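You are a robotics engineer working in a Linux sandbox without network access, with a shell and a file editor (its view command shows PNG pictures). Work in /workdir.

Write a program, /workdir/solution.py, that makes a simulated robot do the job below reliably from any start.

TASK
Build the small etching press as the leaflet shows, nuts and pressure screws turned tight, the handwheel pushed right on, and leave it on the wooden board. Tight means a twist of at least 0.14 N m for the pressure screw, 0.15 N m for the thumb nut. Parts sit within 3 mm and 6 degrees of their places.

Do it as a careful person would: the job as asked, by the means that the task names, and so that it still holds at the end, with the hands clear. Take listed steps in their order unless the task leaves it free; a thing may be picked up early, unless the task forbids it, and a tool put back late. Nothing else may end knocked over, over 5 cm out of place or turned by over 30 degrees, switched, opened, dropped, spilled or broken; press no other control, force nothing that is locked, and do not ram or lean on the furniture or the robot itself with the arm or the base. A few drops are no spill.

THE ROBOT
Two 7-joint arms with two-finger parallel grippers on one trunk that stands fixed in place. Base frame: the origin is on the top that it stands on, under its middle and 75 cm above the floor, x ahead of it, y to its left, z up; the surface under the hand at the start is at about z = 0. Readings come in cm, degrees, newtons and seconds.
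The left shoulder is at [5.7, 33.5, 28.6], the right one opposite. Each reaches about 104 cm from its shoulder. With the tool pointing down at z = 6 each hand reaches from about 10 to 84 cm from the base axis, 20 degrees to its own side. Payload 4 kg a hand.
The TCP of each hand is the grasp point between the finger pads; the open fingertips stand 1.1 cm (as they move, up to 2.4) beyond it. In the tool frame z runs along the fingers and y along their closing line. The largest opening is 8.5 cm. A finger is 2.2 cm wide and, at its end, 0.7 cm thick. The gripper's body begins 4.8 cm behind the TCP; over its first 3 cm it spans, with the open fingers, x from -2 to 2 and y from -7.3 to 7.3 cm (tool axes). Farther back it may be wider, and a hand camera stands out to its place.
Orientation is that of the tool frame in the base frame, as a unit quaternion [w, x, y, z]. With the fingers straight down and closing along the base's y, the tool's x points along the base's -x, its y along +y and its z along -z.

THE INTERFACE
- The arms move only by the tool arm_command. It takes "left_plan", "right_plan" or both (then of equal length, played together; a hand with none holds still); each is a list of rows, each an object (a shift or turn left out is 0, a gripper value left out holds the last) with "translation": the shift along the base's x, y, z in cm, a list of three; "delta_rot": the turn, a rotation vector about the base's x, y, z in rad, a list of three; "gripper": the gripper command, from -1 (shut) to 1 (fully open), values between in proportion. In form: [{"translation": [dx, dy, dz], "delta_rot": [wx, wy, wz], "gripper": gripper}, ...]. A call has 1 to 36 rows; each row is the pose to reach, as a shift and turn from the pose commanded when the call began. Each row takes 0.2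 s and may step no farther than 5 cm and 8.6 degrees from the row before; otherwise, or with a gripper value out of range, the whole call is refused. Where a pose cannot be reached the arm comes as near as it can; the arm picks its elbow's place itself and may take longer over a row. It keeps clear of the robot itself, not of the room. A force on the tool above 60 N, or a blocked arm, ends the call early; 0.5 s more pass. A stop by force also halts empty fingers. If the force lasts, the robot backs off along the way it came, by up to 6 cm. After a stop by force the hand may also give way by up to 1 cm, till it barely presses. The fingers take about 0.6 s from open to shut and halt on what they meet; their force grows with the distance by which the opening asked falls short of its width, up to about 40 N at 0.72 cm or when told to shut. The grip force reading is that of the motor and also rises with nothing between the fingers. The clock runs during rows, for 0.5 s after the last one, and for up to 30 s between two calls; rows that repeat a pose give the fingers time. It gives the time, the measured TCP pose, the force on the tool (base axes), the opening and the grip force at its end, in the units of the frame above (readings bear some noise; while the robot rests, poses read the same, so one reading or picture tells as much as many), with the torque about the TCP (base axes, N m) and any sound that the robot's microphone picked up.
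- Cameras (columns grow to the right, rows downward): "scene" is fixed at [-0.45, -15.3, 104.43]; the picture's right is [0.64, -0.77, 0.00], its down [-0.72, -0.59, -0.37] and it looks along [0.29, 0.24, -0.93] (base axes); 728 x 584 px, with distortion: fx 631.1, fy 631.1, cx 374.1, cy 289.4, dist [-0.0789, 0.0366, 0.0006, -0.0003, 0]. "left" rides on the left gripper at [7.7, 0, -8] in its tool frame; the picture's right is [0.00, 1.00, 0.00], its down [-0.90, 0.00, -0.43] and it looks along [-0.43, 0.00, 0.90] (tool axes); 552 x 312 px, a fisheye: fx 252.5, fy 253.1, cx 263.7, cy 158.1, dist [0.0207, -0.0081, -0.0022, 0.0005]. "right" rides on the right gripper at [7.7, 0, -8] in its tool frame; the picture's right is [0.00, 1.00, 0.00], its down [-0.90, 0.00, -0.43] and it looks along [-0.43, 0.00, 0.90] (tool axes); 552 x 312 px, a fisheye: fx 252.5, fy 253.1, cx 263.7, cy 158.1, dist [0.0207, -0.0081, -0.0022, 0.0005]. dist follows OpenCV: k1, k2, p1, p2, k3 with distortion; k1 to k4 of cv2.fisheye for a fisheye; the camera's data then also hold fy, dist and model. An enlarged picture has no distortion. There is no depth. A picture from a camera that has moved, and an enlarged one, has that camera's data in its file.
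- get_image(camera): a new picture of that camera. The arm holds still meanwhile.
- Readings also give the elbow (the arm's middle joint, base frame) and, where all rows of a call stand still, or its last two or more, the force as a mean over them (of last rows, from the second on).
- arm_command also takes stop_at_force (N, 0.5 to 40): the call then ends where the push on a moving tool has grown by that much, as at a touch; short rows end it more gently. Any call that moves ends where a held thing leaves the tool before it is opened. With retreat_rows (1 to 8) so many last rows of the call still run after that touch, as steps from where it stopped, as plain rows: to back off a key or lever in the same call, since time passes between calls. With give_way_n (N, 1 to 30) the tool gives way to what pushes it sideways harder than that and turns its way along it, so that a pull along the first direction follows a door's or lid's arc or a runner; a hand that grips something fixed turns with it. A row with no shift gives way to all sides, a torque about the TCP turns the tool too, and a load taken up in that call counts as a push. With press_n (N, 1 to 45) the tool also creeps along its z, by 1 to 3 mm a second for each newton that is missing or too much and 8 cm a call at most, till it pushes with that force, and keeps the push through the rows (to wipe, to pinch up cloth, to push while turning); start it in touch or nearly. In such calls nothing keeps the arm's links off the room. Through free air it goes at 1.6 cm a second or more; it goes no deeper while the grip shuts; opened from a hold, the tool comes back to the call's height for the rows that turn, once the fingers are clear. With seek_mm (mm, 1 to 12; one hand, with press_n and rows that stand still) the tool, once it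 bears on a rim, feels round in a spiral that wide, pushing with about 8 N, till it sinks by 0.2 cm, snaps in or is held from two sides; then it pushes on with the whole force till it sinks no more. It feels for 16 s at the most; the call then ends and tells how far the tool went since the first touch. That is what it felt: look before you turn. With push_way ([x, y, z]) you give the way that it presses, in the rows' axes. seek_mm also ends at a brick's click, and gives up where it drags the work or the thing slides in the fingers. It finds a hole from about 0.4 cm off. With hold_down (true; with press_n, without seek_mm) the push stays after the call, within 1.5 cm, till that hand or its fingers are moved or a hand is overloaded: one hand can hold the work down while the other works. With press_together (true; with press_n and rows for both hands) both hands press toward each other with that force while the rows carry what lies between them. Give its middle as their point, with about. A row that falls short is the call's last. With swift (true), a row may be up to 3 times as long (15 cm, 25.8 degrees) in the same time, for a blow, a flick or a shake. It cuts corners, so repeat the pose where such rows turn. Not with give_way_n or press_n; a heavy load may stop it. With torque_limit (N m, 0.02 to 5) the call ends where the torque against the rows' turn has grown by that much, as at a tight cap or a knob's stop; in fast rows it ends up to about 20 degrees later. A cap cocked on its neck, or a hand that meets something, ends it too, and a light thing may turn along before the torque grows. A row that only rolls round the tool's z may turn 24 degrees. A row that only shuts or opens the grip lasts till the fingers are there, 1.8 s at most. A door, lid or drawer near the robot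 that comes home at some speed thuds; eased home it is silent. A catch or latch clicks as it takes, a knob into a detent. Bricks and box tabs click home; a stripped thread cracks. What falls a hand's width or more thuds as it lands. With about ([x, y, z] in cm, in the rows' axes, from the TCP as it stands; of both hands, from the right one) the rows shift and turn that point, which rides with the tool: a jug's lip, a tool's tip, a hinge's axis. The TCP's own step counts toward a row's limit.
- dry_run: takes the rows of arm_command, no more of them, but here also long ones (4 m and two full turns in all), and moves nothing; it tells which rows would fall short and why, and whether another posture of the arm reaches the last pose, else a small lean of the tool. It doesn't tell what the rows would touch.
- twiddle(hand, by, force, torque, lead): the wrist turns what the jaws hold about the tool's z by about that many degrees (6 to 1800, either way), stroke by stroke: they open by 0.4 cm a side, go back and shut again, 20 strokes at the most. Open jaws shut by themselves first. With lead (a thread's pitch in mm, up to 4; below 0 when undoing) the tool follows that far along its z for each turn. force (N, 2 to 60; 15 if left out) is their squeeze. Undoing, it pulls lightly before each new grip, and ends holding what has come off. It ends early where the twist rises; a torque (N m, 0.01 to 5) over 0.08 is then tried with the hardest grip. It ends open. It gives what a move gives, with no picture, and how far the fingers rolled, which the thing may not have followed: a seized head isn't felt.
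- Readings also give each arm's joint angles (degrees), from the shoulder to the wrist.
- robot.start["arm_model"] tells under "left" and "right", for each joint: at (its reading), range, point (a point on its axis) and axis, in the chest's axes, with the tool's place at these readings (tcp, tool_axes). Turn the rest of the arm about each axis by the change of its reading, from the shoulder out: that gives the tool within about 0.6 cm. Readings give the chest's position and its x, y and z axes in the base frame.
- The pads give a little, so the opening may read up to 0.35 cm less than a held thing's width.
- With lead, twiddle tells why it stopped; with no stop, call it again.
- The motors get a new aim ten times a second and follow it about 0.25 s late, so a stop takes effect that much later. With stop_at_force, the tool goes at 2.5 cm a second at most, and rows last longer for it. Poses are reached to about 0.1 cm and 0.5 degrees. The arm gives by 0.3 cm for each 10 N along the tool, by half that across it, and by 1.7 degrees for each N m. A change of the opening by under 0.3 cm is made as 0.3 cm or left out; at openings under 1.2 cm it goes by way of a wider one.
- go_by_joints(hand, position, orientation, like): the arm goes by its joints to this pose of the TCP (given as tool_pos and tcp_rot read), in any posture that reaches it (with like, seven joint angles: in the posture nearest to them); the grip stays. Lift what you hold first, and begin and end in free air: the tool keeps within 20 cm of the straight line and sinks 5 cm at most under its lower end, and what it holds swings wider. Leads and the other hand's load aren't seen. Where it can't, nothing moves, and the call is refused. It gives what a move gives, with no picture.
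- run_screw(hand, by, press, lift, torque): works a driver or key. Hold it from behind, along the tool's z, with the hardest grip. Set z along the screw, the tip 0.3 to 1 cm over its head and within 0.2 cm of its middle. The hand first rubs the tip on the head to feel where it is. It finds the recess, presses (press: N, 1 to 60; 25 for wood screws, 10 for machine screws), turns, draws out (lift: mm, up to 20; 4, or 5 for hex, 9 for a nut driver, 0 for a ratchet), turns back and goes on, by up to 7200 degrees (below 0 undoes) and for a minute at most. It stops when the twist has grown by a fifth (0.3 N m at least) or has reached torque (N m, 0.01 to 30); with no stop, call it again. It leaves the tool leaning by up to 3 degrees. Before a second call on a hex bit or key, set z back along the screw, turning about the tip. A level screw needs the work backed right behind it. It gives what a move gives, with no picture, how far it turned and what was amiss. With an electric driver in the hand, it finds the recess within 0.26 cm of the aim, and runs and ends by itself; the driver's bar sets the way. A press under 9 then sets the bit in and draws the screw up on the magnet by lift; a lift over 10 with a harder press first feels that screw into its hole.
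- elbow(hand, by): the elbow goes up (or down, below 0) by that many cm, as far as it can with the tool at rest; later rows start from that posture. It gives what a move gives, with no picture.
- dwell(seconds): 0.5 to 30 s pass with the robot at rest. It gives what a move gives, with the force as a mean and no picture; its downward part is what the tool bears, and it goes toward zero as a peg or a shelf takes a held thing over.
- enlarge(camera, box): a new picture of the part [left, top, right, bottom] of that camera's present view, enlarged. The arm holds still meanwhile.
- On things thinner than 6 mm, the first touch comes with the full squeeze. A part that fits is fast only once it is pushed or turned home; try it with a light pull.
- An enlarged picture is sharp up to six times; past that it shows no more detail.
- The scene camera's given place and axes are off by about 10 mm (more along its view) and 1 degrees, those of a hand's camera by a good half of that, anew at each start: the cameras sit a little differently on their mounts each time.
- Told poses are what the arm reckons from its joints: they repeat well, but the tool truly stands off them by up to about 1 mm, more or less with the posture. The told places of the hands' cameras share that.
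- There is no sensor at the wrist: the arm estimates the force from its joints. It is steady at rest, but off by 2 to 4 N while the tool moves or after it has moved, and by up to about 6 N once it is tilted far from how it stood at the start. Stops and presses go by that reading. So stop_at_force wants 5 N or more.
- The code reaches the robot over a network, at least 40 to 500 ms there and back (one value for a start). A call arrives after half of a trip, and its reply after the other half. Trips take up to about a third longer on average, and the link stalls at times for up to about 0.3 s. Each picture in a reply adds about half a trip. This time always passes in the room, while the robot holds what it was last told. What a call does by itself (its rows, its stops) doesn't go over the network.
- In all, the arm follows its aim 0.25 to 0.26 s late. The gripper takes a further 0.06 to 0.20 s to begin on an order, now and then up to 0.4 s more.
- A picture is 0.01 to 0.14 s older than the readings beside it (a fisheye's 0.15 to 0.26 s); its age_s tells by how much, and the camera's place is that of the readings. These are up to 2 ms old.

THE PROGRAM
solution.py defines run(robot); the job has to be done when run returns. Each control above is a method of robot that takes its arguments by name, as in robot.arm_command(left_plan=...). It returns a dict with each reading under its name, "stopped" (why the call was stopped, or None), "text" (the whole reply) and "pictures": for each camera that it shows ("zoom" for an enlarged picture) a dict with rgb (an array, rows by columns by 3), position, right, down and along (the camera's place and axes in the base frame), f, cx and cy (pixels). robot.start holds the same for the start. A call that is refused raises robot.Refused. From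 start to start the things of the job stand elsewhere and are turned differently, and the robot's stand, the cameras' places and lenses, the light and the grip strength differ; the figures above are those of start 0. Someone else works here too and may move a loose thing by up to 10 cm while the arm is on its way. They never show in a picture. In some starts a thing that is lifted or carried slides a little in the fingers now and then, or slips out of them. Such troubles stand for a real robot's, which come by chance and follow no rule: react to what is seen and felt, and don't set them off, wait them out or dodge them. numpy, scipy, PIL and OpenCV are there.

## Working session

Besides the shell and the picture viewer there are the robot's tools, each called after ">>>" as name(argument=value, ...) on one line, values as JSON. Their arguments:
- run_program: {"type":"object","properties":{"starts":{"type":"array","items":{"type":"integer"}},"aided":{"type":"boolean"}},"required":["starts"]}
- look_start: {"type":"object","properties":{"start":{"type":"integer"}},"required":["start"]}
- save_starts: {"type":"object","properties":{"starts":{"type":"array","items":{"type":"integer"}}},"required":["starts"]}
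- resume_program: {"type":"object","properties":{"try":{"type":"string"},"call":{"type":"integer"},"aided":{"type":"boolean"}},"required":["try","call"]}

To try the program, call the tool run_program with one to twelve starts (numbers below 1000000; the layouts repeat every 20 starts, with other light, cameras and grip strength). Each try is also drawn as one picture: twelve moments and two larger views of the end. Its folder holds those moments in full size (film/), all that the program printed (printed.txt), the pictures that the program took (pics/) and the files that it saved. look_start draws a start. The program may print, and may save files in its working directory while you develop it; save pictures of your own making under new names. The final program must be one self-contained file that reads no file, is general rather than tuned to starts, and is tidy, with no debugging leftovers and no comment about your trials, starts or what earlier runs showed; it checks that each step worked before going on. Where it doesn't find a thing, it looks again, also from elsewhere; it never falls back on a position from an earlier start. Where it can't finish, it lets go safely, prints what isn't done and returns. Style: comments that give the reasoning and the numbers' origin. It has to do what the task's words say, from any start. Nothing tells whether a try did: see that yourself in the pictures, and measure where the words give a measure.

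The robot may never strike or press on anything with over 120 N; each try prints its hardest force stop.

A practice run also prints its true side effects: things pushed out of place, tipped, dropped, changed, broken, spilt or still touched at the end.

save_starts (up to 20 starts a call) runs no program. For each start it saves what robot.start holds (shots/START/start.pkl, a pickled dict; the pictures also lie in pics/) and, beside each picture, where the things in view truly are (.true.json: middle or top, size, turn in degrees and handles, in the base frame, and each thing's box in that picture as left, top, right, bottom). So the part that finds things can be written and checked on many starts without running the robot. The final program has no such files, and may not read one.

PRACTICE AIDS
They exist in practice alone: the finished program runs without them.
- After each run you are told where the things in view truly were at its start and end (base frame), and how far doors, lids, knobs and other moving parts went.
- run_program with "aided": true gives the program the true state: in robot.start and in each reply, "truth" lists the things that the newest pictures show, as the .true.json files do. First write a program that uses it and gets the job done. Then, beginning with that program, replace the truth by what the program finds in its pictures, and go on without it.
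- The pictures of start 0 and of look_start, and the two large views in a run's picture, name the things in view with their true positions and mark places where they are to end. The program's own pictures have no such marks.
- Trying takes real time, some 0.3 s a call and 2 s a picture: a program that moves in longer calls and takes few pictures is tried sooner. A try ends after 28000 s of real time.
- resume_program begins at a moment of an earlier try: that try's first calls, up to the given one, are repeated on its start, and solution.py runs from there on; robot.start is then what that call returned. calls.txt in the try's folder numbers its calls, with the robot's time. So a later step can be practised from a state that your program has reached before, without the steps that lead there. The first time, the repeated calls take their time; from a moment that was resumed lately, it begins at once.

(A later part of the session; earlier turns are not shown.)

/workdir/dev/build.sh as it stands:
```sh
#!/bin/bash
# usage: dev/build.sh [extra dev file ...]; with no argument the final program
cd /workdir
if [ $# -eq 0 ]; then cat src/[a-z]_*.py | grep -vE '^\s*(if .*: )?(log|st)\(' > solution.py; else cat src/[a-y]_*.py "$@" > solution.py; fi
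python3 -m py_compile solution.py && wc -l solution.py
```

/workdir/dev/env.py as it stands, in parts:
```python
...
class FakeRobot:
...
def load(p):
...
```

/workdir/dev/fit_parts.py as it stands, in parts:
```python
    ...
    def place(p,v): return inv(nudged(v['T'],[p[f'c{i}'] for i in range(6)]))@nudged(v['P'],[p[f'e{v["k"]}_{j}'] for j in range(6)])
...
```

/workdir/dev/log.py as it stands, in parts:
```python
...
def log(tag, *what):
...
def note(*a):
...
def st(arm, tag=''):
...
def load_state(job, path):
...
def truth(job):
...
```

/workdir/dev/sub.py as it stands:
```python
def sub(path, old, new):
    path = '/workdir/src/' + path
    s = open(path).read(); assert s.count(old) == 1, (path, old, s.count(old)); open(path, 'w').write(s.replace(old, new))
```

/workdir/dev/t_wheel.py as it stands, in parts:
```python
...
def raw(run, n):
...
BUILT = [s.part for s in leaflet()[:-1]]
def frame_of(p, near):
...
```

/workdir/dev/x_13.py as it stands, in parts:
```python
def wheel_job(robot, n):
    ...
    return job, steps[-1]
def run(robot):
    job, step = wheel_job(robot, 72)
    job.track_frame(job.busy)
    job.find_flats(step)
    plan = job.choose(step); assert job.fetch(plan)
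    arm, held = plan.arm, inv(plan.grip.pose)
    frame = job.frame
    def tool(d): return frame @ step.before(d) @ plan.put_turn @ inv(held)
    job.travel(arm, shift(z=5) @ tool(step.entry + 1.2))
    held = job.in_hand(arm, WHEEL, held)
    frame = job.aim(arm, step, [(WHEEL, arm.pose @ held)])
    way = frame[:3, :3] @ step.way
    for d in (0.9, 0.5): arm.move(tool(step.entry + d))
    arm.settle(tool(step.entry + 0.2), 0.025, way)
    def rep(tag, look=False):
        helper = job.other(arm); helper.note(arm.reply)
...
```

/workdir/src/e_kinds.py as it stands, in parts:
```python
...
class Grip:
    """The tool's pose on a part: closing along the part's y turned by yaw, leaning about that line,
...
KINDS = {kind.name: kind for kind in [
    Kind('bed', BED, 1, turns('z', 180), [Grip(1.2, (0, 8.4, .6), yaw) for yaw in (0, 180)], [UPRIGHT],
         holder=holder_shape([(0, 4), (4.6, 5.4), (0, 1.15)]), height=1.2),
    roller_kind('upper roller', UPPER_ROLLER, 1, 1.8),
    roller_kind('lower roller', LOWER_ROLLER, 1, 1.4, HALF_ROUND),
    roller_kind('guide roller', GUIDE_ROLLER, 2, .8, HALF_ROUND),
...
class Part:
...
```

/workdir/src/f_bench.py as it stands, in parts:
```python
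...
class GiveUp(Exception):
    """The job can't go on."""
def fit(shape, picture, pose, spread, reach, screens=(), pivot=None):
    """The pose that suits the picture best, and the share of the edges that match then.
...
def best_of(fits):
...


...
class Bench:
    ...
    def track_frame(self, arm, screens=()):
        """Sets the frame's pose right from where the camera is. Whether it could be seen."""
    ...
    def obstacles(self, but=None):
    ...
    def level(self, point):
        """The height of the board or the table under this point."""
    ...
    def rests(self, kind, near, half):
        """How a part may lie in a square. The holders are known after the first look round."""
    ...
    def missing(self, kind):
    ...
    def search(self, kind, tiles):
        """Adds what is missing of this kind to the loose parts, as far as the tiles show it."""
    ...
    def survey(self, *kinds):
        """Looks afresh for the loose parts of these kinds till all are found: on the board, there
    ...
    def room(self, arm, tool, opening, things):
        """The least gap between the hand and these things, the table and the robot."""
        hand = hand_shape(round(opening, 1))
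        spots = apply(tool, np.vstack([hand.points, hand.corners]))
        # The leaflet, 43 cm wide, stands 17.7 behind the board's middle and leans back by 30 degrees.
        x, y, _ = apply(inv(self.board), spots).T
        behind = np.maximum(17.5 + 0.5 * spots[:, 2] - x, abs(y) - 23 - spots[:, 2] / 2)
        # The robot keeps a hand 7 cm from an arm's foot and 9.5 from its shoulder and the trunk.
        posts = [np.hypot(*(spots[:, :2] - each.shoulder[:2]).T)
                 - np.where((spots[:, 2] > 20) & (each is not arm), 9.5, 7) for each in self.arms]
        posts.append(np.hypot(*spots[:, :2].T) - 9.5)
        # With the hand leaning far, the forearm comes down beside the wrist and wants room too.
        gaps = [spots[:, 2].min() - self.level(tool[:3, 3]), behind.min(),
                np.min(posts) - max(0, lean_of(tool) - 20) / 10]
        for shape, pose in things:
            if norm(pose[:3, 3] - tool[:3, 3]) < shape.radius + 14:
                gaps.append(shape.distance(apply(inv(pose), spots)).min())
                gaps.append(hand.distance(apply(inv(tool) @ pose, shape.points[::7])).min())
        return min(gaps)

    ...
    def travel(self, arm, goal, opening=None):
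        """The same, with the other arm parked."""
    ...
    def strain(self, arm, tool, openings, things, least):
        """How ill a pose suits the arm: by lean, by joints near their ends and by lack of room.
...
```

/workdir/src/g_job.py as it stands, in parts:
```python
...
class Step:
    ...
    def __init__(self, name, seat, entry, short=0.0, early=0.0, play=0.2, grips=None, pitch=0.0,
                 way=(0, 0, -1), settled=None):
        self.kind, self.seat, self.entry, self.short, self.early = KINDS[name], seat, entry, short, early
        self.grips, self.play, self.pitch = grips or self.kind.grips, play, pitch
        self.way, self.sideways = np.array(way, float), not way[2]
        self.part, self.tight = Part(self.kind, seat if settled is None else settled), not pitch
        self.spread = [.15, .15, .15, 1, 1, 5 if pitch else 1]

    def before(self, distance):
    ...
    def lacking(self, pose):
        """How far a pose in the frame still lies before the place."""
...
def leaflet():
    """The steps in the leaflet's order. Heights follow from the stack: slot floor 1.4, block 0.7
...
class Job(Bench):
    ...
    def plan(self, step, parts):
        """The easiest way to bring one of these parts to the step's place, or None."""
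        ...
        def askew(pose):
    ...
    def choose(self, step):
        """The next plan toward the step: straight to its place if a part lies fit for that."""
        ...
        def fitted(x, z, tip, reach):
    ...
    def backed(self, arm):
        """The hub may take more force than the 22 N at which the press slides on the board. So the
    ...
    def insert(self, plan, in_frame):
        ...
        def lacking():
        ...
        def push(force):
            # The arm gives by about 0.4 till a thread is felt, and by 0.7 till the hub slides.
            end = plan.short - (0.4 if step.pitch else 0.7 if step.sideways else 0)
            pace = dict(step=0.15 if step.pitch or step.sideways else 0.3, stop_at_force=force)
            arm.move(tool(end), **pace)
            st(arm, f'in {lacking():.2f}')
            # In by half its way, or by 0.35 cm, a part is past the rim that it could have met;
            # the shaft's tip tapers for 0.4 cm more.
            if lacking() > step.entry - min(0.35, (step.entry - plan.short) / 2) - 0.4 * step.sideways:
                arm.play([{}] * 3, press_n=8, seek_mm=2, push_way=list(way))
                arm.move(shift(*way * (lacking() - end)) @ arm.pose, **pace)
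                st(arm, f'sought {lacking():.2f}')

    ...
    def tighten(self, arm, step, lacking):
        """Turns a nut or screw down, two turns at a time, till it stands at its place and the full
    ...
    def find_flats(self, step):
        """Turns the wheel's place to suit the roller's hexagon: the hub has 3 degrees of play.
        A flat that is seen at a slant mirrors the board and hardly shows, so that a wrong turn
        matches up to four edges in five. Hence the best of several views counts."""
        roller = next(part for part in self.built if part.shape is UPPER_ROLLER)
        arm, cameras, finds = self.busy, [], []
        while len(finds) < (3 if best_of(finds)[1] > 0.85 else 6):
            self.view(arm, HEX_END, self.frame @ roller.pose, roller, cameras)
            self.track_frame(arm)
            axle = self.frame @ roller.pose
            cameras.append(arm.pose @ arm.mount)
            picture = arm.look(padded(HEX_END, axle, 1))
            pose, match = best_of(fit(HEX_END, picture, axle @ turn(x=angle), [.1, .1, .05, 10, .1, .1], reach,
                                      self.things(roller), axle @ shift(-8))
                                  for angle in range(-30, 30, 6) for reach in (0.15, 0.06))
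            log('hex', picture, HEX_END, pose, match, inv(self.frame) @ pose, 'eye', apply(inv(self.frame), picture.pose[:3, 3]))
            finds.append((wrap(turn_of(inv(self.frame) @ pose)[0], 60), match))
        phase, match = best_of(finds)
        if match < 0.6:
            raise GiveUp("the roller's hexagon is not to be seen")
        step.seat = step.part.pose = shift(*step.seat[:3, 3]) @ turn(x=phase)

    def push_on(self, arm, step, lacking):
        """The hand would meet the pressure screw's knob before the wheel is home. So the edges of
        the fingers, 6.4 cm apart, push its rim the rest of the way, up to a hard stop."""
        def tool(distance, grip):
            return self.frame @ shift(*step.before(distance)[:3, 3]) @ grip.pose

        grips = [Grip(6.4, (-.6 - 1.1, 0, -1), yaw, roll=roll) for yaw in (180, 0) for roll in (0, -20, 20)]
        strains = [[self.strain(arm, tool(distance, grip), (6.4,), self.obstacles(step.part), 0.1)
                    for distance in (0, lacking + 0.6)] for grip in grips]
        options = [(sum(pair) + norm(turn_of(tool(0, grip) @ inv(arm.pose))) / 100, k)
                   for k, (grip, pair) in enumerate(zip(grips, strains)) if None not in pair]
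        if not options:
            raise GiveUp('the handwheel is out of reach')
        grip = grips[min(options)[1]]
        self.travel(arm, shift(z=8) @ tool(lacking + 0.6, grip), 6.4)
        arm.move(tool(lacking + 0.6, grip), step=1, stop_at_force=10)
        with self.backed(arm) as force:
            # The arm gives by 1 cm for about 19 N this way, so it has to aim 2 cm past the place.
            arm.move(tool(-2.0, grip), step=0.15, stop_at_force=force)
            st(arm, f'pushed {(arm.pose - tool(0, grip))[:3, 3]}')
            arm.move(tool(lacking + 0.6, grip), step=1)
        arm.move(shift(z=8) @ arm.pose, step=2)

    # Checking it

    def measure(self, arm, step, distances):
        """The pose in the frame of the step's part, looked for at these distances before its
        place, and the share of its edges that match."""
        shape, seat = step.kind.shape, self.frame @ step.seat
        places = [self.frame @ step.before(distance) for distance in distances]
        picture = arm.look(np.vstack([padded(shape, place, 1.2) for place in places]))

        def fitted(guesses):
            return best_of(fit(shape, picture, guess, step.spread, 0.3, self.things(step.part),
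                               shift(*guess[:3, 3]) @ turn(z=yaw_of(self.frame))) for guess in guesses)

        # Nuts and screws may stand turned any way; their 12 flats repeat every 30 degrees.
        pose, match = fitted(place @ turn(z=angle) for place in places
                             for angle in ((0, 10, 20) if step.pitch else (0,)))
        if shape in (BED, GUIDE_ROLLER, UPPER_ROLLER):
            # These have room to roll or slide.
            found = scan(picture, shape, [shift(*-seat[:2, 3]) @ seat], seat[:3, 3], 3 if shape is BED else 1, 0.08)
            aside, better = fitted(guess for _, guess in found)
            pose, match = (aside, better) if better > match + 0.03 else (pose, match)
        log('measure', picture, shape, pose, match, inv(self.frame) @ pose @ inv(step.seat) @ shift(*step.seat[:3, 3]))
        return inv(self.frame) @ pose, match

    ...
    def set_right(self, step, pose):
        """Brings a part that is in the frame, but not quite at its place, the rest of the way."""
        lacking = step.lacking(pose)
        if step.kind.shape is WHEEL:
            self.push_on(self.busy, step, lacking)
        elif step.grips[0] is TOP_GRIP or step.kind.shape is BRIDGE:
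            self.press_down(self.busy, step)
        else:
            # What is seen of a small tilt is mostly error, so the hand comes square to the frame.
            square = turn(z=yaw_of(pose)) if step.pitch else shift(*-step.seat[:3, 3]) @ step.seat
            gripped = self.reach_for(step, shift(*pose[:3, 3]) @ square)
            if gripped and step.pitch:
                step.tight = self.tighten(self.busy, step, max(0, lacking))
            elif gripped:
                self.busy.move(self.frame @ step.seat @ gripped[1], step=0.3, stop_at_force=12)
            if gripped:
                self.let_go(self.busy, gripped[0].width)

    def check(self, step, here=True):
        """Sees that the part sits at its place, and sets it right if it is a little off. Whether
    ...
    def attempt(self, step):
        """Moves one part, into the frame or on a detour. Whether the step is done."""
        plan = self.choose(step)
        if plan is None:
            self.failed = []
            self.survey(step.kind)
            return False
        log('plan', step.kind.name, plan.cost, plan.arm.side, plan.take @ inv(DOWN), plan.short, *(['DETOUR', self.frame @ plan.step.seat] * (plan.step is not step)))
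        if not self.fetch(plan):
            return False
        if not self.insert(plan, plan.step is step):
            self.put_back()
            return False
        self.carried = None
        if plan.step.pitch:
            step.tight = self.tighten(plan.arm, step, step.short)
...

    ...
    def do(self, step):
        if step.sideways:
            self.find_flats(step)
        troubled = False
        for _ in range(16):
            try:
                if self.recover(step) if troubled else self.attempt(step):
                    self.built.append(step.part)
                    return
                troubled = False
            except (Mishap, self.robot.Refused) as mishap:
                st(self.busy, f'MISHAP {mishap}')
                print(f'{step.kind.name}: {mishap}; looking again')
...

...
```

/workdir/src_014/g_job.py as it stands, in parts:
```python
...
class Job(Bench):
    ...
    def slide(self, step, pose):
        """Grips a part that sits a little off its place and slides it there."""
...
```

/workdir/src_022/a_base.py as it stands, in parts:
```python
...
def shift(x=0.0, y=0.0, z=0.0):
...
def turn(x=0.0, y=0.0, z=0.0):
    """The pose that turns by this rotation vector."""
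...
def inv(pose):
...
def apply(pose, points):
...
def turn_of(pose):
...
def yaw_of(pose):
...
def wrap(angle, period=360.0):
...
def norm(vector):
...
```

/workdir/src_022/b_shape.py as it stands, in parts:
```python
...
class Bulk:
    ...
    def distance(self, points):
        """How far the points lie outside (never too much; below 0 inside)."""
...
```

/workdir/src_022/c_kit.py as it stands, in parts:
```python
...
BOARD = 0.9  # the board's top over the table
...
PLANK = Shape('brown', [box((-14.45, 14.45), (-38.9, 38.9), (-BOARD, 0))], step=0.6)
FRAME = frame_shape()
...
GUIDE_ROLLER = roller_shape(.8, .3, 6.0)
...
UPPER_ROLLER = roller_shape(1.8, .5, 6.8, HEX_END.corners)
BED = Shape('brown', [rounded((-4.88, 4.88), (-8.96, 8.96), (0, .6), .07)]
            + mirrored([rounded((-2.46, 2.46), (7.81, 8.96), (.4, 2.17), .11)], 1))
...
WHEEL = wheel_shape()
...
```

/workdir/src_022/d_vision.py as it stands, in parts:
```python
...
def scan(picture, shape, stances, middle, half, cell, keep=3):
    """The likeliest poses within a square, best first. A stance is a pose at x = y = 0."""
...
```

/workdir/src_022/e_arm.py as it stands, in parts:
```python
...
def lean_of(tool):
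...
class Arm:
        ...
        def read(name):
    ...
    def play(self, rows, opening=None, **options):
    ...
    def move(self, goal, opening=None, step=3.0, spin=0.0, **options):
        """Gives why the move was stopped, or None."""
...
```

View /workdir/runs/025_start72/film.png

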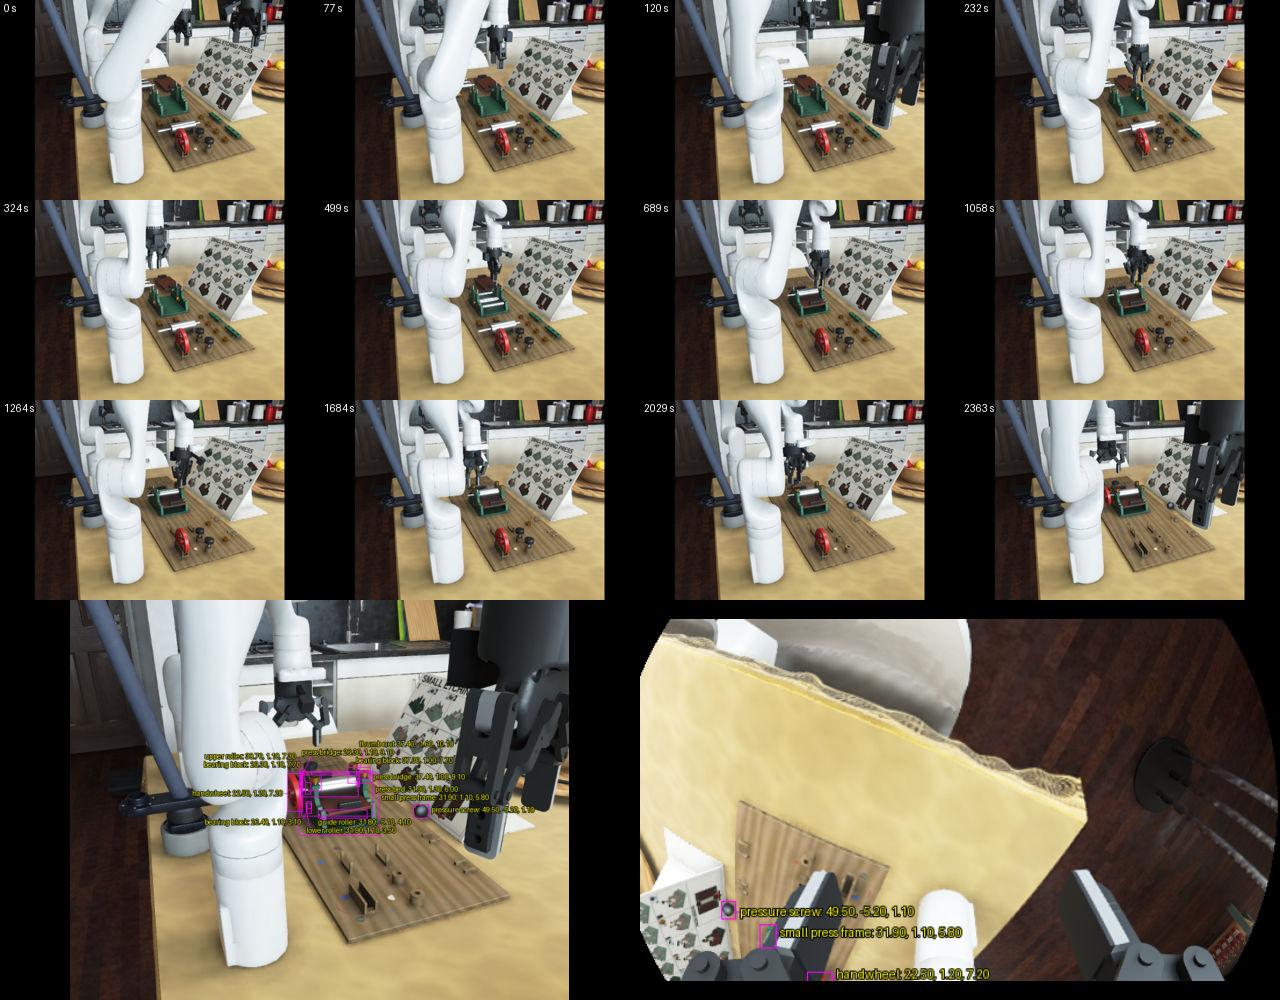

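```bash
cd /workdir && cat > /tmp/m.py <<'E'
exec(open('/workdir/dev/t_wheel.py').read().split("if __name__")[0])
import re
cases=[]
for d in sorted(glob.glob('runs/020_start*'))+['runs/025_start72']:
    L=open(d+'/log.txt').read().splitlines(); k=next(i for i,l in enumerate(L) if '] hex ' in l)
    for i in range(k,len(L)):
        if '] measure ' in L[i] and re.search(r'\[-[789]\.\d+ ',L[i].split(']',3)[3]):
            fl=next(l for l in L[i::-1] if '] frame [' in l); n=[float(x) for x in re.findall(r'-?\d+\.\d*', fl.split('frame')[1])]
            cases.append((d[-2:],load(d+'/'+L[i].split('-> ')[1]+'.pkl'),shift(*n[:3])@turn(*n[3:6]), 7.6 if d[-2:]=='51' else -7.6))
for run, near, wh in (('022_start62', (27, 1.1), (757, 766)), ('022_start72', (32, 1.1), (876,)), ('022_start81', (27, 1.1), (859, 886, 913))):
    for w in wh: cases.append((run[-2:]+'u',raw(run,w),frame_of(raw(run,w-1),near)[0],-7.6))
for name,p,fr,ph in cases:
    th=[(FRAME,fr)]+[(b.shape,fr@b.pose) for b in BUILT]; out=[]
    for spread,tilts in (([.15,.15,.15,1,1,1],(0,)),([.15,.15,.15,3,4,2],(0,-10))):
        gs=[fr@shift(-7.7-d,0,6.4)@turn(y=t)@turn(x=ph) for d in np.arange(0,2.6,.4) for t in tilts]
        g,m=best_of(fit(WHEEL,p,g,spread,0.3,th,shift(*g[:3,3])@turn(z=yaw_of(fr))) for g in gs)
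        q=inv(fr)@g; out.append(f'{-7.7-q[0,3]:5.2f} {np.round(q[1:3,3]-(0,6.4),2)} {np.round(turn_of(q@turn(x=-ph)),1)} {m:.2f}')
    print(name,' | '.join(out),flush=True)
E
python3 /tmp/m.py
```

```text
50  1.47 [0.06 0.02] [0.  1.1 0.1] 0.95 |  1.47 [0.06 0.01] [-0.   1.1  0.1] 0.95
50  0.17 [-0.07  0.05] [-0.   0.3  0.4] 0.97 |  0.17 [-0.07  0.04] [-0.1  0.4  0.4] 0.98
51  1.64 [ 0.09 -0.04] [-0.2  1.1  0.3] 0.88 |  1.63 [ 0.09 -0.03] [-1.2  1.1  0.3] 0.88
51  0.06 [0.04 0.  ] [-0.   0.6 -0.1] 0.98 |  0.07 [0.04 0.  ] [ 0.   0.6 -0.1] 0.99
52  1.56 [-0. -0.] [ 0.2  1.  -0.5] 0.90 |  1.56 [-0.    0.01] [ 1.7  1.  -0.5] 0.91
52 -0.01 [0.04 0.02] [-0.1  0.3  0.1] 0.89 | -0.01 [0.04 0.02] [-0.6  0.3  0.1] 0.90
53  1.31 [ 0.06 -0.02] [-0.   0.7 -0.5] 0.91 |  1.31 [ 0.06 -0.02] [-0.   0.8 -0.5] 0.92
53  0.07 [0.08 0.05] [ 0.   0.3 -0.2] 0.87 |  0.07 [0.08 0.05] [ 0.   0.3 -0.2] 0.87
54  1.48 [ 0.07 -0.03] [-0.1  0.3 -0.2] 0.88 |  1.48 [ 0.07 -0.01] [-1.1  0.3 -0.1] 0.91
54  0.02 [ 0.04 -0.02] [ 0.   0.3 -0. ] 0.99 |  0.02 [ 0.04 -0.02] [ 0.1  0.3 -0. ] 0.99
55  1.67 [-0.   -0.02] [-0.1  0.6  0.3] 0.81 |  1.67 [-0.   -0.02] [-0.6  0.6  0.3] 0.82
55  0.03 [0.04 0.01] [ 0.   0.  -0.2] 0.93 |  0.03 [0.05 0.01] [ 0.   0.  -0.2] 0.94
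56  1.38 [-0.02  0.03] [-0.   0.9 -0.2] 0.97 |  1.38 [-0.03  0.04] [-0.2  0.9 -0.2] 0.97
56 -0.01 [0.01 0.01] [0.  0.5 0.3] 0.92 | -0.01 [0.01 0.01] [0.2 0.5 0.3] 0.92
57  1.75 [ 0.01 -0.03] [-0.   1.8 -0.1] 0.99 |  1.75 [ 0.01 -0.02] [-0.1  1.9 -0.1] 0.99
57  0.81 [ 0.05 -0.02] [-0.   1.  -0.5] 0.98 |  0.81 [ 0.04 -0.03] [-0.1  1.1 -0.5] 0.99
57  0.03 [-0.07 -0.11] [-0.   0.1 -0.1] 0.87 |  0.04 [-0.07 -0.12] [-0.1  0.1 -0.1] 0.87
58  1.44 [ 0.01 -0.04] [0.  0.5 0.3] 0.91 |  1.44 [ 0.01 -0.03] [-0.   0.6  0.3] 0.92
58 -0.01 [0.01 0.01] [ 0.   0.1 -0.2] 0.98 | -0.01 [0.02 0.01] [ 0.1  0.1 -0.2] 0.97
59  1.61 [ 0.12 -0.21] [-0.   1.1  0.2] 0.90 |  1.60 [0.02 0.1 ] [-0.1  1.1 -0. ] 0.89
59  0.10 [ 0.07 -0.22] [0.  0.9 0.1] 0.77 |  0.11 [ 0.06 -0.16] [0.2 1.3 0.5] 0.72
59 -0.03 [0.08 0.11] [0.  0.4 0.1] 0.94 | -0.03 [0.07 0.11] [0.1 0.4 0.1] 0.95
61  1.46 [ 0.09 -0.08] [0.  1.2 0.7] 1.00 |  1.46 [ 0.09 -0.09] [0.1 1.2 0.7] 0.99
61  0.01 [0.07 0.02] [-0.   0.4 -0.1] 0.95 |  0.01 [0.07 0.02] [-0.1  0.5 -0.1] 0.95
69  1.75 [-0.11  0.  ] [0.1 1.1 0.7] 0.86 |  1.75 [-0.1  0. ] [0.8 1.1 0.7] 0.87
69  0.12 [ 0.05 -0.19] [-0.  -0.  -0.9] 0.79 |  0.12 [ 0.06 -0.19] [-0.1 -0.  -0.9] 0.79
72  1.68 [ 0.05 -0.04] [-0.1 -4.9  0.7] 0.92 |  1.68 [ 0.05 -0.05] [-0.6 -5.   0.7] 0.92
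62u -0.13 [-0.02 -0.01] [ 0.  -0.4 -2.8] 0.25 |  1.66 [-0.08 -0.06] [ -4.4 -12.5   4.7] 0.42
62u -0.04 [0.04 0.01] [-0.  -2.7 -0.4] 0.39 | -0.10 [-0.03  0.01] [ 0.  -3.8 -0.1] 0.53
72u -0.12 [0.03 0.01] [ 0.  -1.8 -0.3] 0.46 |  1.78 [-0.06 -0.05] [-2.8 -6.4  1.2] 0.90
81u  2.02 [0.04 0.08] [-0.   0.2  0.3] 0.88 |  2.02 [0.04 0.08] [-0.1  0.2  0.3] 0.89
81u  0.20 [-0.18 -0.06] [ 0.   0.4 -2.4] 0.31 |  0.19 [-0.13 -0.04] [ 0.3  0.3 -2.7] 0.31
81u  2.39 [ 0.12 -0.03] [0.  0.8 0.7] 0.22 |  2.38 [-0.21 -0.15] [-2.2 -7.7  2.9] 0.29
```

```bash
cd /workdir && python3 - <<'E'
s=open('/tmp/m.py').read()
s=s[:s.index('for name,p,fr,ph in cases')]+'''
for name,p,fr,ph in [c for c in cases if c[0] in ('62u','72u','81u','72','59','69')]:
    th=[(FRAME,fr)]+[(b.shape,fr@b.pose) for b in BUILT]; out=[]
    for spread,reach,ds,ts,ys in (([.15,.15,.15,5,5,5],.3,(1.8,),(-6,-12,-18),(-6,0,6)),([.15,.15,.15,5,5,5],.5,(1.8,),(-6,-12,-18),(-6,0,6)),([.2,.2,.2,8,8,8],.5,(1.8,),(-5,-15),(-15,-5,5,15))):
        t0=time.time()
        gs=[fr@shift(-7.7-d+.9,0,6.4)@turn(y=t,z=y)@shift(-.9)@turn(x=ph) for d in ds for t in ts for y in ys]
        g,m=best_of(fit(WHEEL,p,g,spread,reach,th,shift(*g[:3,3])@turn(z=yaw_of(fr))) for g in gs)
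        q=inv(fr)@g; out.append(f'{-7.7-q[0,3]:5.2f} {np.round(q[1:3,3]-(0,6.4),2)} {np.round(turn_of(q@turn(x=-ph)),1)} {m:.2f} {time.time()-t0:.0f}s')
    print(name,' | '.join(out),flush=True)
'''
open('/tmp/m2.py','w').write(s)
E
python3 /tmp/m2.py
```

```text
59  1.66 [ 0.06 -0.05] [0.2 0.4 1.1] 0.59 1s |  1.61 [ 0.13 -0.24] [-0.   1.1  0.2] 0.89 1s |  1.66 [0.06 0.05] [ 0.7  2.5 -0. ] 0.82 1s
59  1.67 [-0.2  -0.06] [-2.1 -4.  -0.8] 0.25 1s |  1.67 [ 0.05 -0.08] [-0.8 -3.5 -2.4] 0.25 1s |  1.66 [ 0.04 -0.05] [-1.9 -3.5 -2.3] 0.23 1s
59  1.75 [ 0.1  -0.07] [-0.6 -2.8 -6.3] 0.28 1s |  1.68 [ 0.09 -0.08] [ 0.8 -2.5 -4.7] 0.29 1s |  1.75 [ 0.03 -0.17] [-0.2  0.6  7.9] 0.28 1s
69  1.76 [-0.11 -0.02] [2.3 1.1 0.7] 0.88 1s |  1.76 [-0.11 -0.04] [2.5 1.1 0.7] 0.88 1s |  1.75 [-0.1  0. ] [4.5 1.1 0.7] 0.88 1s
69  1.85 [ 0.34 -0.13] [ 0.2 -1.9 -5.9] 0.24 1s |  1.76 [-0.04 -0.08] [-0.2 -2.7 -0.2] 0.19 1s |  1.75 [ 0.17 -0.05] [ 0.  -2.8 -0.5] 0.20 1s
72  1.68 [ 0.06 -0.06] [-0.7 -5.   0.7] 0.92 1s |  1.69 [ 0.06 -0.06] [-0.3 -5.   0.7] 0.92 1s |  1.69 [ 0.06 -0.05] [-0.6 -5.   0.7] 0.92 1s
62u  1.80 [-0.07 -0.23] [ -1.4 -13.4   7.5] 0.90 1s |  1.80 [-0.07 -0.22] [ -1.4 -13.4   7.5] 0.90 1s |  1.80 [-0.07 -0.21] [ -1.4 -13.4   7.5] 0.90 1s
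62u  1.78 [-0.08 -0.22] [ -2.  -13.5   7.4] 0.90 1s |  1.78 [-0.09 -0.23] [ -2.1 -13.5   7.4] 0.89 1s |  1.78 [-0.09 -0.24] [ -2.1 -13.5   7.4] 0.89 1s
72u  1.78 [-0.06 -0.06] [-3.2 -6.4  1.2] 0.90 1s |  1.78 [-0.06 -0.06] [-3.4 -6.4  1.1] 0.90 1s |  1.78 [-0.06 -0.06] [-3.6 -6.4  1.1] 0.90 1s
81u  2.02 [0.04 0.06] [-0.3  0.2  0.3] 0.89 1s |  2.02 [0.05 0.03] [-0.4  0.1  0.3] 0.88 1s |  2.02 [0.05 0.08] [-0.8  0.2  0.3] 0.88 1s
81u  1.74 [-0.07 -0.28] [-15.4 -18.2   6.6] 0.14 1s |  1.52 [-0.46  0.05] [ 0.3 -6.4 11.6] 0.21 1s |  1.53 [-0.6   0.11] [-3.6 -5.6 13.1] 0.20 1s
81u  1.79 [-0.05 -0.13] [ -9.2 -11.2   8.1] 0.33 1s |  1.84 [-0.3  -0.22] [ -5.2 -12.4  14. ] 0.46 1s |  1.77 [-0.56 -0.17] [ -2.9 -11.5  15.8] 0.48 1s
```

```bash
cd /workdir && cat > /tmp/e3.py <<'E'
exec(open('/workdir/dev/sub.py').read())
sub('g_job.py', "        self.spread = [.15, .15, .15, 1, 1, 5 if pitch else 1]\n",
"        self.spread = [.15, .15, .15, *((4, 4, 4) if self.sideways else (1, 1, 5 if pitch else 1))]\n")
sub('g_job.py', """        \"\"\"Turns the wheel's place to suit the roller's hexagon: the hub has 3 degrees of play.
        A flat that is seen at a slant mirrors the board and hardly shows, so that a wrong turn
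        matches up to four edges in five. Hence the best of several views counts.\"\"\"
        roller = next(part for part in self.built if part.shape is UPPER_ROLLER)
        arm, cameras, finds = self.busy, [], []
        while len(finds) < (3 if best_of(finds)[1] > 0.85 else 6):
""", """        \"\"\"Turns the wheel's place to suit the roller's hexagon: the hub has 3 degrees of play.\"\"\"
        roller = next(part for part in self.built if part.shape is UPPER_ROLLER)
        arm, cameras, finds = self.busy, [], []
        while len(finds) < (2 if best_of(finds)[1] > 0.8 else 6):
""")
sub('g_job.py', """            finds.append((wrap(turn_of(inv(self.frame) @ pose)[0], 60), match))
        phase, match = best_of(finds)
        if match < 0.6:
""", """            # A flat seen at a slant of under 12 degrees mirrors the board and hardly shows, so the
            # fit may be 8 degrees off and still match. Such a view counts for less.
            _, y, z = apply(inv(pose), picture.pose[:3, 3])
            slant = abs(wrap(math.degrees(math.atan2(z, y)), 60))
            log('slant', slant)
            finds.append((wrap(turn_of(inv(self.frame) @ pose)[0], 60), match - 0.25 * (slant < 12)))
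        phase, match = best_of(finds)
        if match < 0.5:
""")
sub('g_job.py', """            # The arm gives by about 0.4 till a thread is felt, and by 0.7 till the hub slides.
            end = plan.short - (0.4 if step.pitch else 0.7 if step.sideways else 0)
            pace = dict(step=0.15 if step.pitch or step.sideways else 0.3, stop_at_force=force)
            arm.move(tool(end), **pace)
            st(arm, f'in {lacking():.2f}')
            # In by half its way, or by 0.35 cm, a part is past the rim that it could have met;
            # the shaft's tip tapers for 0.4 cm more.
            if lacking() > step.entry - min(0.35, (step.entry - plan.short) / 2) - 0.4 * step.sideways:
""", """            # The arm gives by about 0.4 till a thread or the hub's fit is felt.
            snug = bool(step.pitch or step.sideways)
            end, pace = plan.short - 0.4 * snug, dict(step=0.15 if snug else 0.3, stop_at_force=force)
            arm.move(tool(end), **pace)
            st(arm, f'in {lacking():.2f}')
            # In by half its way, or by 0.35 cm, a part is past the rim that it could have met.
            # The wheel is wiggled in any case: that works it on to the shaft by another 0.2 cm.
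            if step.sideways or lacking() > step.entry - min(0.35, (step.entry - plan.short) / 2):
""")
s = open('/workdir/src/g_job.py').read()
a, b = s.index('    def push_on('), s.index('    # Checking it')
s = s[:a] + '''    def push_on(self, arm, step, pose):
        """The hand would meet the pressure screw's knob before the wheel is home, and the pads slide
        on it from about 15 N. So the edges of the fingers, 6.4 cm apart, push its rim the rest of
        the way, up to a hard stop. A push above the shaft would wedge the hub: the fingertips stand
        just under it, and the hand leans back as it goes, since the push tips it by up to 2 degrees."""
        def tool(distance, yaw, roll, lean=0):
            grip = Grip(6.4, (-.6 - 1.1, 0, -.3), yaw, lean if yaw else -lean, roll)
            return self.frame @ shift(*step.before(distance)[:3, 3]) @ grip.pose

        clear = step.lacking(pose) + 0.6 + 4 * math.radians(step.kind.askew(pose, step.seat))
        options = []
        for stance in itertools.product((180, 0), (0, -20, 20)):
            strains = [self.strain(arm, each, (6.4,), self.obstacles(step.part), 0.1)
                       for each in (tool(clear, *stance), tool(0, *stance, 3))]
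            if None not in strains:
                options.append((sum(strains) + norm(turn_of(tool(0, *stance) @ inv(arm.pose))) / 100, stance))
        if not options:
            raise GiveUp('the handwheel is out of reach')
        stance = min(options)[1]
        self.travel(arm, shift(z=8) @ tool(clear, *stance), 6.4)
        arm.move(tool(clear, *stance), step=1, stop_at_force=10)
        with self.backed(arm) as force:
            # The arm gives by 1 cm for about 19 N this way, so it has to aim 2 cm past the place.
            arm.move(tool(-2.0, *stance, 5), step=0.15, stop_at_force=force)
            st(arm, f'pushed {(arm.pose - tool(0, *stance))[:3, 3]}')
            arm.move(tool(clear, *stance), step=1)
        arm.move(shift(z=8) @ arm.pose, step=2)

''' + s[b:]
open('/workdir/src/g_job.py', 'w').write(s)
sub('g_job.py', """        if shape in (BED, GUIDE_ROLLER, UPPER_ROLLER):
            # These have room to roll or slide.
            found = scan(picture, shape, [shift(*-seat[:2, 3]) @ seat], seat[:3, 3], 3 if shape is BED else 1, 0.08)
            aside, better = fitted(guess for _, guess in found)
            pose, match = (aside, better) if better > match + 0.03 else (pose, match)
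""", """        others = []
        if shape in (BED, GUIDE_ROLLER, UPPER_ROLLER):
            # These have room to roll or slide.
            found = scan(picture, shape, [shift(*-seat[:2, 3]) @ seat], seat[:3, 3], 3 if shape is BED else 1, 0.08)
            others = [guess for _, guess in found]
        elif shape is WHEEL:
            # On the shaft's tip it may sag and swivel about the mouth of its hub.
            mouth = self.frame @ shift(*step.before(0.9)[:3, 3])
            others = [mouth @ turn(y=sag, z=swivel) @ inv(mouth) @ self.frame @ step.before(1.8)
                      for sag in (-6, -12, -18) for swivel in (0, -7, 7, -14, 14)]
        aside, better = fitted(others)
        pose, match = (aside, better) if better > match + 0.03 else (pose, match)
""")
sub('g_job.py', """        lacking = step.lacking(pose)
        if step.kind.shape is WHEEL:
            self.push_on(self.busy, step, lacking)
""", """        if step.kind.shape is WHEEL:
            self.push_on(self.busy, step, pose)
""")
sub('g_job.py', "step.tight = self.tighten(self.busy, step, max(0, lacking))", "step.tight = self.tighten(self.busy, step, max(0, step.lacking(pose)))")
E
python3 /tmp/e3.py && python3 - <<'E'
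s=open('/workdir/dev/x_13.py').read()
open('/workdir/dev/x_14.py','w').write(s[:s.index('def run')]+'''def run(robot):
    job, step = wheel_job(robot, 72)
    job.track_frame(job.busy)
    try: job.do(step)
    except Exception as e:
        import traceback; note(traceback.format_exc())
    truth(job)
''')
E
dev/build.sh dev/log.py dev/x_14.py
```

```text
1847 solution.py
```

>>> resume_program(try="022_start72", call=756, aided=true)

```text
start 72: the program ran to its end; ended at 2388 s after 77 calls; force stops 0; side effects: none; picture: runs/026_start72/film.png
truly, at the start (base frame, cm): small press frame middle [31.8, 1.1, 5.8], turned -90.0 degrees; wooden board top [32.8, 1.1, 0.0], turned -90.0 degrees; bearing block middle [22.8, 15.6, 1.7], turned -90.0 degrees; bearing block middle [22.8, -13.4, 1.7], turned 90.0 degrees; guide roller middle [26.8, 30.1, 2.4], turned -90.0 degrees; bearing block middle [29.8, 15.6, 1.7], turned -90.0 degrees; bearing block middle [29.8, -13.4, 1.7], turned 90.0 degrees; guide roller middle [26.8, 35.1, 2.4], turned -90.0 degrees; lower roller middle [26.8, 23.1, 3.0], turned -90.0 degrees; upper roller middle [27.6, -20.9, 3.4], turned -90.0 degrees; press bed middle [41.3, 24.6, 3.2], turned -90.0 degrees; handwheel middle [23.8, -30.9, 4.9], turned -90.0 degrees; press bridge middle [45.0, -17.3, 2.0], turned -90.0 degrees; press bridge middle [45.0, -28.5, 2.0], turned -90.0 degrees; pressure screw middle [31.8, -27.9, 3.3], turned -90.0 degrees; thumb nut middle [40.0, -14.4, 1.6], turned -90.0 degrees
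truly, at the end (base frame, cm): small press frame middle [32.3, 1.1, 5.8], turned -90.0 degrees; wooden board top [32.8, 1.1, 0.0], turned -90.0 degrees; bearing block middle [26.8, 1.2, 7.7], turned 90.0 degrees; guide roller middle [32.2, -5.1, 4.1], turned -90.0 degrees; bearing block middle [26.8, 1.2, 3.1], turned -90.0 degrees; bearing block middle [37.8, 1.1, 7.7], turned 90.0 degrees; guide roller middle [32.4, 7.3, 4.1], turned -90.0 degrees; lower roller middle [32.4, 1.2, 3.5], turned -90.0 degrees; upper roller middle [31.1, 1.2, 7.3], turned -91.0 degrees; press bed middle [32.3, 1.1, 6.0], turned -90.0 degrees; handwheel middle [24.6, 1.3, 7.3], turned -91.0 degrees; press bridge middle [37.9, 1.0, 9.1], turned -90.0 degrees; press bridge middle [26.8, 1.2, 9.1], turned -91.0 degrees; pressure screw middle [49.5, -5.2, 1.1], turned 178.0 degrees; thumb nut middle [37.8, -1.6, 10.1], turned -95.0 degrees; thumb nut middle [26.8, -1.5, 10.6], turned 16.0 degrees
```

```bash
cd /workdir; grep -vE "joints|TRUTH [^h]" runs/026_start72/log.txt | cut -c1-230
```

```text
[2|2201s] frame [31.852  1.074  0.905] [-0.   -0.   -0.12] 0.936
[7|2208s] frame [31.868  1.071  0.906] [-0.   -0.01 -0.21] 0.882
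[8|2208s] hex [31.881  1.096  7.28 ] [-12.74   0.02  -0.23] 0.965 [0.014 0.025 6.374] [-12.74   0.01  -0.02] eye [-7.805 -4.499 22.975] -> v001_hex
[8|2208s] slant 2.006
[13|2224s] frame [31.845  1.109  0.912] [-0.   -0.03 -0.22] 0.777
[14|2224s] hex [31.868  1.14   7.284] [-7.83 -0.01 -0.2 ] 0.932 [0.027 0.03  6.372] [-7.83  0.    0.02] eye [-12.434  -0.259  22.947] -> v002_hex
[14|2224s] slant 21.190
[14|2224s] plan handwheel 2.917 left [ 23.44  -30.901   5.597] [ -0.03   0.01 179.91] 1.200
[21|2249s] take [ 23.835 -30.848   4.901] [ 0.05 -0.   -0.05] -> v003_take
[25|2256s] shut left [ 23.43 -30.84   5.52] [   0.54   -0.36 -179.77] F [ 2.  -0.2 -0.3] M [0.25, 0.09, -0.02] w 7.960 29.000
[30|2264s] held [20.58   1.12  12.415] [-8.4   0.47 -0.37] 0.907 slid [ 0.021 -0.    -0.123] [-0.6  -0.36  0.12] -> v004_held
[31|2264s] frame [31.806  1.16   0.87 ] [-0.01 -0.   -0.15] 0.842
[35|2270s] off [-0.011  0.02  -0.012] [-0.103 -0.105  0.127]
   <40 arm_command> stopped in row 10 (right hand): the force on the tool changed by as much as was asked; the commanded pose now lies on the row's line, as far along as the tool got
[40|2286s] backed [ 0.035 -0.049  0.042] right [40.5   1.09  9.09] [ 30.57  -0.18 177.15] F [-0.6 -0.6  0. ] M [-0.08, -0.11, -0.13] w 0.000 18.500
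[41|2289s] in 1.65 left [22.04  1.3   7.79] [  0.9   10.6  179.34] F [-15.2  -1.2   0.2] M [0.19, 0.16, -0.02] w 7.960 28.700
   <42 arm_command> the left tool went since the first touch: [0.17, 0.04, 0.04]
[43|2308s] sought 1.35 left [22.34  1.39  7.85] [  1.25  10.75 178.87] F [-15.9  -4.5  -3.1] M [0.05, 0.21, -0.08] w 7.960 29.000
[43|2308s] after right [40.5   1.09  9.09] [ 30.57  -0.18 177.15] F [-0.6 -0.6  0. ] M [-0.08, -0.11, -0.13] w 0.000 18.500
[54|2331s] frame [31.994  1.192  0.872] [-0.01 -0.01 -0.34] 0.855
[55|2331s] measure [22.58   1.329  7.237] [-7.83 -2.27 -0.47] 0.875 [-9.414  0.08   6.366] [ 0.   -2.29  0.03] -> v005_measure
   <64 arm_command> stopped in row 10 (right hand): the force on the tool changed by as much as was asked; the commanded pose now lies on the row's line, as far along as the tool got
[64|2359s] backed [0.039 0.039 0.089] right [40.69  1.18  9.14] [ 30.54  -0.36 176.93] F [ 1.2 -1.1  0. ] M [-0.05, 0.12, -0.03] w 0.000 19.000
[65|2365s] pushed [ 0.257 -0.019 -0.114] left [22.85  1.23  8.66] [ -5.91  -0.54 178.87] F [-28.8   1.2   0.9] M [0.06, 0.66, -0.05] w 6.400 0.200
[66|2367s] after right [40.69  1.18  9.14] [ 30.54  -0.36 176.93] F [ 1.2 -1.1  0. ] M [-0.05, 0.12, -0.03] w 0.000 19.000
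[75|2385s] frame [32.297  1.17   0.894] [ 0.    0.   -0.46] 0.835
[76|2385s] measure [24.63   1.249  7.271] [-7.74 -1.06 -0.82] 0.866 [-7.669  0.017  6.376] [ 0.09 -1.12 -0.28] -> v006_measure
   TRUTH handwheel [24.6, 1.3, 7.3] -91.0 91
```

```bash
cd /workdir && cat > /tmp/e4.py <<'E'
exec(open('/workdir/dev/sub.py').read())
sub('g_job.py', """        plan = self.choose(step)
        if plan is None:
            self.failed = []
            self.survey(step.kind)
            return False
""", """        if step.sideways:
            self.find_flats(step)
        plan = self.choose(step)
        if plan is None:
            # A part that is nowhere else may be in the frame after all.
            if self.missing(step.kind) and self.check(step, here=False):
                return True
            self.failed = []
            self.survey(step.kind)
            return False
""")
sub('g_job.py', """        if step.sideways:
            self.find_flats(step)
        troubled = False
""", """        troubled = False
""")
E
python3 /tmp/e4.py; cat > dev/t_wall.py <<'E'
exec(open('/workdir/dev/env.py').read())
seed=int(sys.argv[1]); rng=np.random.default_rng(seed)
N={63:'024_start63',62:'024_start62'}
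n=(63,62)[seed%2]
job=Job(FakeRobot(n)); load_state(job,f'runs/{N[n]}/state0.pkl'); all_=list(job.loose)
steps=leaflet()
for name,k in [('thumb nut',11),('pressure screw',15),('bridge',9),('bearing block',1),('bearing block',8),('guide roller',3)]*int(sys.argv[2]):
    K=KINDS[name]; job.built=[s.part for s in steps[:k]]
    left=[s.kind for s in steps[k:]]; job.loose=[]
    for kind in KINDS.values(): job.loose+=[p for p in all_ if p.kind is kind][:left.count(kind)*(kind is not K)]
    r=rng.integers(len(K.rests)); yaw=rng.uniform(0,360); y=rng.uniform(-20,20); gap=rng.choice([0,0,0.5])
    pose=shift(0,y,-BOARD)@turn(z=yaw)@K.rests[r]; C=apply(pose,K.shape.corners)
    pose=shift((17.65+0.55*(C[:,2]+BOARD)-C[:,0]).min()-gap)@pose
    if apply(pose,K.shape.corners)[:,0].min()<14.45: print(name,'does not fit'); continue
    job.loose.append(Part(K,job.board@pose))
    t=time.time(); plan=job.choose(steps[k])
    print(name,k,'rest',r,'yaw',round(yaw),'y',round(y),gap,'->',None if plan is None else (plan.arm.side,'detour'*(plan.step is not steps[k]),plan.grip.width,plan.grip.lean,plan.grip.past,plan.grip.aside,round(lean_of(plan.take))),round(time.time()-t),'s',flush=True)
E
(timeout 560 python3 dev/t_wall.py 0 8 > /tmp/w0.txt & timeout 560 python3 dev/t_wall.py 1 8 > /tmp/w1.txt; wait); sort /tmp/w0.txt /tmp/w1.txt
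```

```text
bearing block 1 rest 0 yaw 271 y 2 0.0 -> ('right', '', 1.65, 0, 0.0, 0.0, 0) 2 s
bearing block 1 rest 1 yaw 183 y 0 0.5 -> ('right', 'detour', 3.2, 210, 0.0, 0, 30) 14 s
bearing block 1 rest 3 yaw 320 y -11 0.0 -> ('right', 'detour', 1.65, 320, 0.0, 0, 50) 16 s
bearing block 1 rest 3 yaw 353 y 7 0.5 -> None 31 s
bearing block 8 rest 1 yaw 12 y 9 0.5 -> ('right', 'detour', 3.2, 175, 0.4, 0, 5) 15 s
bearing block 8 rest 2 yaw 30 y 13 0.0 -> ('right', 'detour', 3.2, 130, -0.15, 0, 40) 8 s
bearing block 8 rest 3 yaw 186 y -15 0.0 -> None 29 s
bearing block 8 rest 3 yaw 284 y -8 0.0 -> ('left', 'detour', 1.65, 90, 0.4, -0.7, 0) 18 s
bearing block 8 rest 3 yaw 53 y 13 0.5 -> ('right', 'detour', 1.65, 125, 0.4, 0, 35) 3 s
bearing block does not fit
bearing block does not fit
bearing block does not fit
bridge 9 rest 1 yaw 346 y 9 0.0 -> ('right', 'detour', 7.4, 140, 0.0, 0, 50) 14 s
bridge does not fit
bridge does not fit
bridge does not fit
bridge does not fit
bridge does not fit
guide roller 3 rest 0 yaw 260 y 1 0.0 -> None 42 s
guide roller 3 rest 0 yaw 280 y 5 0.0 -> None 52 s
guide roller does not fit
guide roller does not fit
guide roller does not fit
guide roller does not fit
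pressure screw 15 rest 0 yaw 162 y 12 0.5 -> ('left', 'detour', 2.9, 300, -0.15, 0, 31) 15 s
pressure screw 15 rest 1 yaw 22 y 6 0.0 -> ('right', 'detour', 2.9, 90, -0.15, 0.7, 30) 109 s
pressure screw does not fit
pressure screw does not fit
pressure screw does not fit
pressure screw does not fit
pressure screw does not fit
thumb nut 11 rest 0 yaw 289 y -12 0.0 -> ('left', 'detour', 2.03, 0, 0.4, -0.7, 0) 68 s
thumb nut 11 rest 1 yaw 108 y -3 0.0 -> ('right', 'detour', 2.03, 180, 0.2, -0.7, 0) 201 s
thumb nut 11 rest 1 yaw 175 y 16 0.0 -> ('right', 'detour', 2.03, 160, -0.15, 0, 20) 60 s
thumb nut 11 rest 1 yaw 342 y -14 0.0 -> ('right', 'detour', 2.03, 165, 0.0, 0, 15) 36 s
thumb nut 11 rest 1 yaw 73 y -10 0.0 -> ('right', 'detour', 2.03, 165, 0.0, 0, 15) 42 s
thumb nut 11 rest 2 yaw 14 y 1 0.5 -> ('right', 'detour', 2.03, 90, -0.15, 0, 30) 92 s
thumb nut 11 rest 2 yaw 21 y -7 0.0 -> None 89 s
thumb nut 11 rest 2 yaw 97 y -18 0.0 -> ('left', 'detour', 2.03, 270, 0.2, -0.7, 0) 50 s
```

```bash
cd /workdir && grep -n "nowhere else" src/g_job.py && cat > /tmp/e5.py <<'E'
exec(open('/workdir/dev/sub.py').read())
sub('f_bench.py', """        x, y, _ = apply(inv(self.board), spots).T
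        behind = np.maximum(17.5 + 0.5 * spots[:, 2] - x, abs(y) - 23 - spots[:, 2] / 2)
""", """        over_board, heights = apply(inv(self.board), spots), spots[:, 2]
        behind = np.maximum(17.5 + heights / 2 - over_board[:, 0], abs(over_board[:, 1]) - 23 - heights / 2)
""")
sub('f_bench.py', "- np.where((spots[:, 2] > 20) & (each is not arm), 9.5, 7)", "- np.where((heights > 20) & (each is not arm), 9.5, 7)")
sub('f_bench.py', "        gaps = [spots[:, 2].min() - self.level(tool[:3, 3]), behind.min(),\n",
"        gaps = [heights.min(), PLANK.distance(over_board).min(), behind.min(),\n")
sub('f_bench.py', "these things, the table and the robot.", "these things, the table, the board and the robot.")
E
python3 /tmp/e5.py && ls runs/026_start72/ runs/026_start72/pics | head -40 && python3 dev/mont.py /tmp/a.png 3 1 $(ls runs/026_start72/pics/*zoom.png | sed -n '1p;2p;4p')
```

```text
555:            # A part that is nowhere else may be in the frame after all.
runs/026_start72/:
calls.txt
film
film.png
log.txt
pics
printed.txt
scene77.jpg
solution.py
v001_hex.jpg
v001_hex.pkl
v002_hex.jpg
v002_hex.pkl
v003_take.jpg
v003_take.pkl
v004_held.jpg
v004_held.pkl
v005_measure.jpg
v005_measure.pkl
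v006_measure.jpg
v006_measure.pkl

runs/026_start72/pics:
818_zoom.json
818_zoom.png
820_zoom.json
820_zoom.png
825_zoom.json
825_zoom.png
826_zoom.json
826_zoom.png
831_zoom.json
831_zoom.png
832_zoom.json
832_zoom.png
839_zoom.json
839_zoom.png
848_zoom.json
848_zoom.png
849_zoom.json
```

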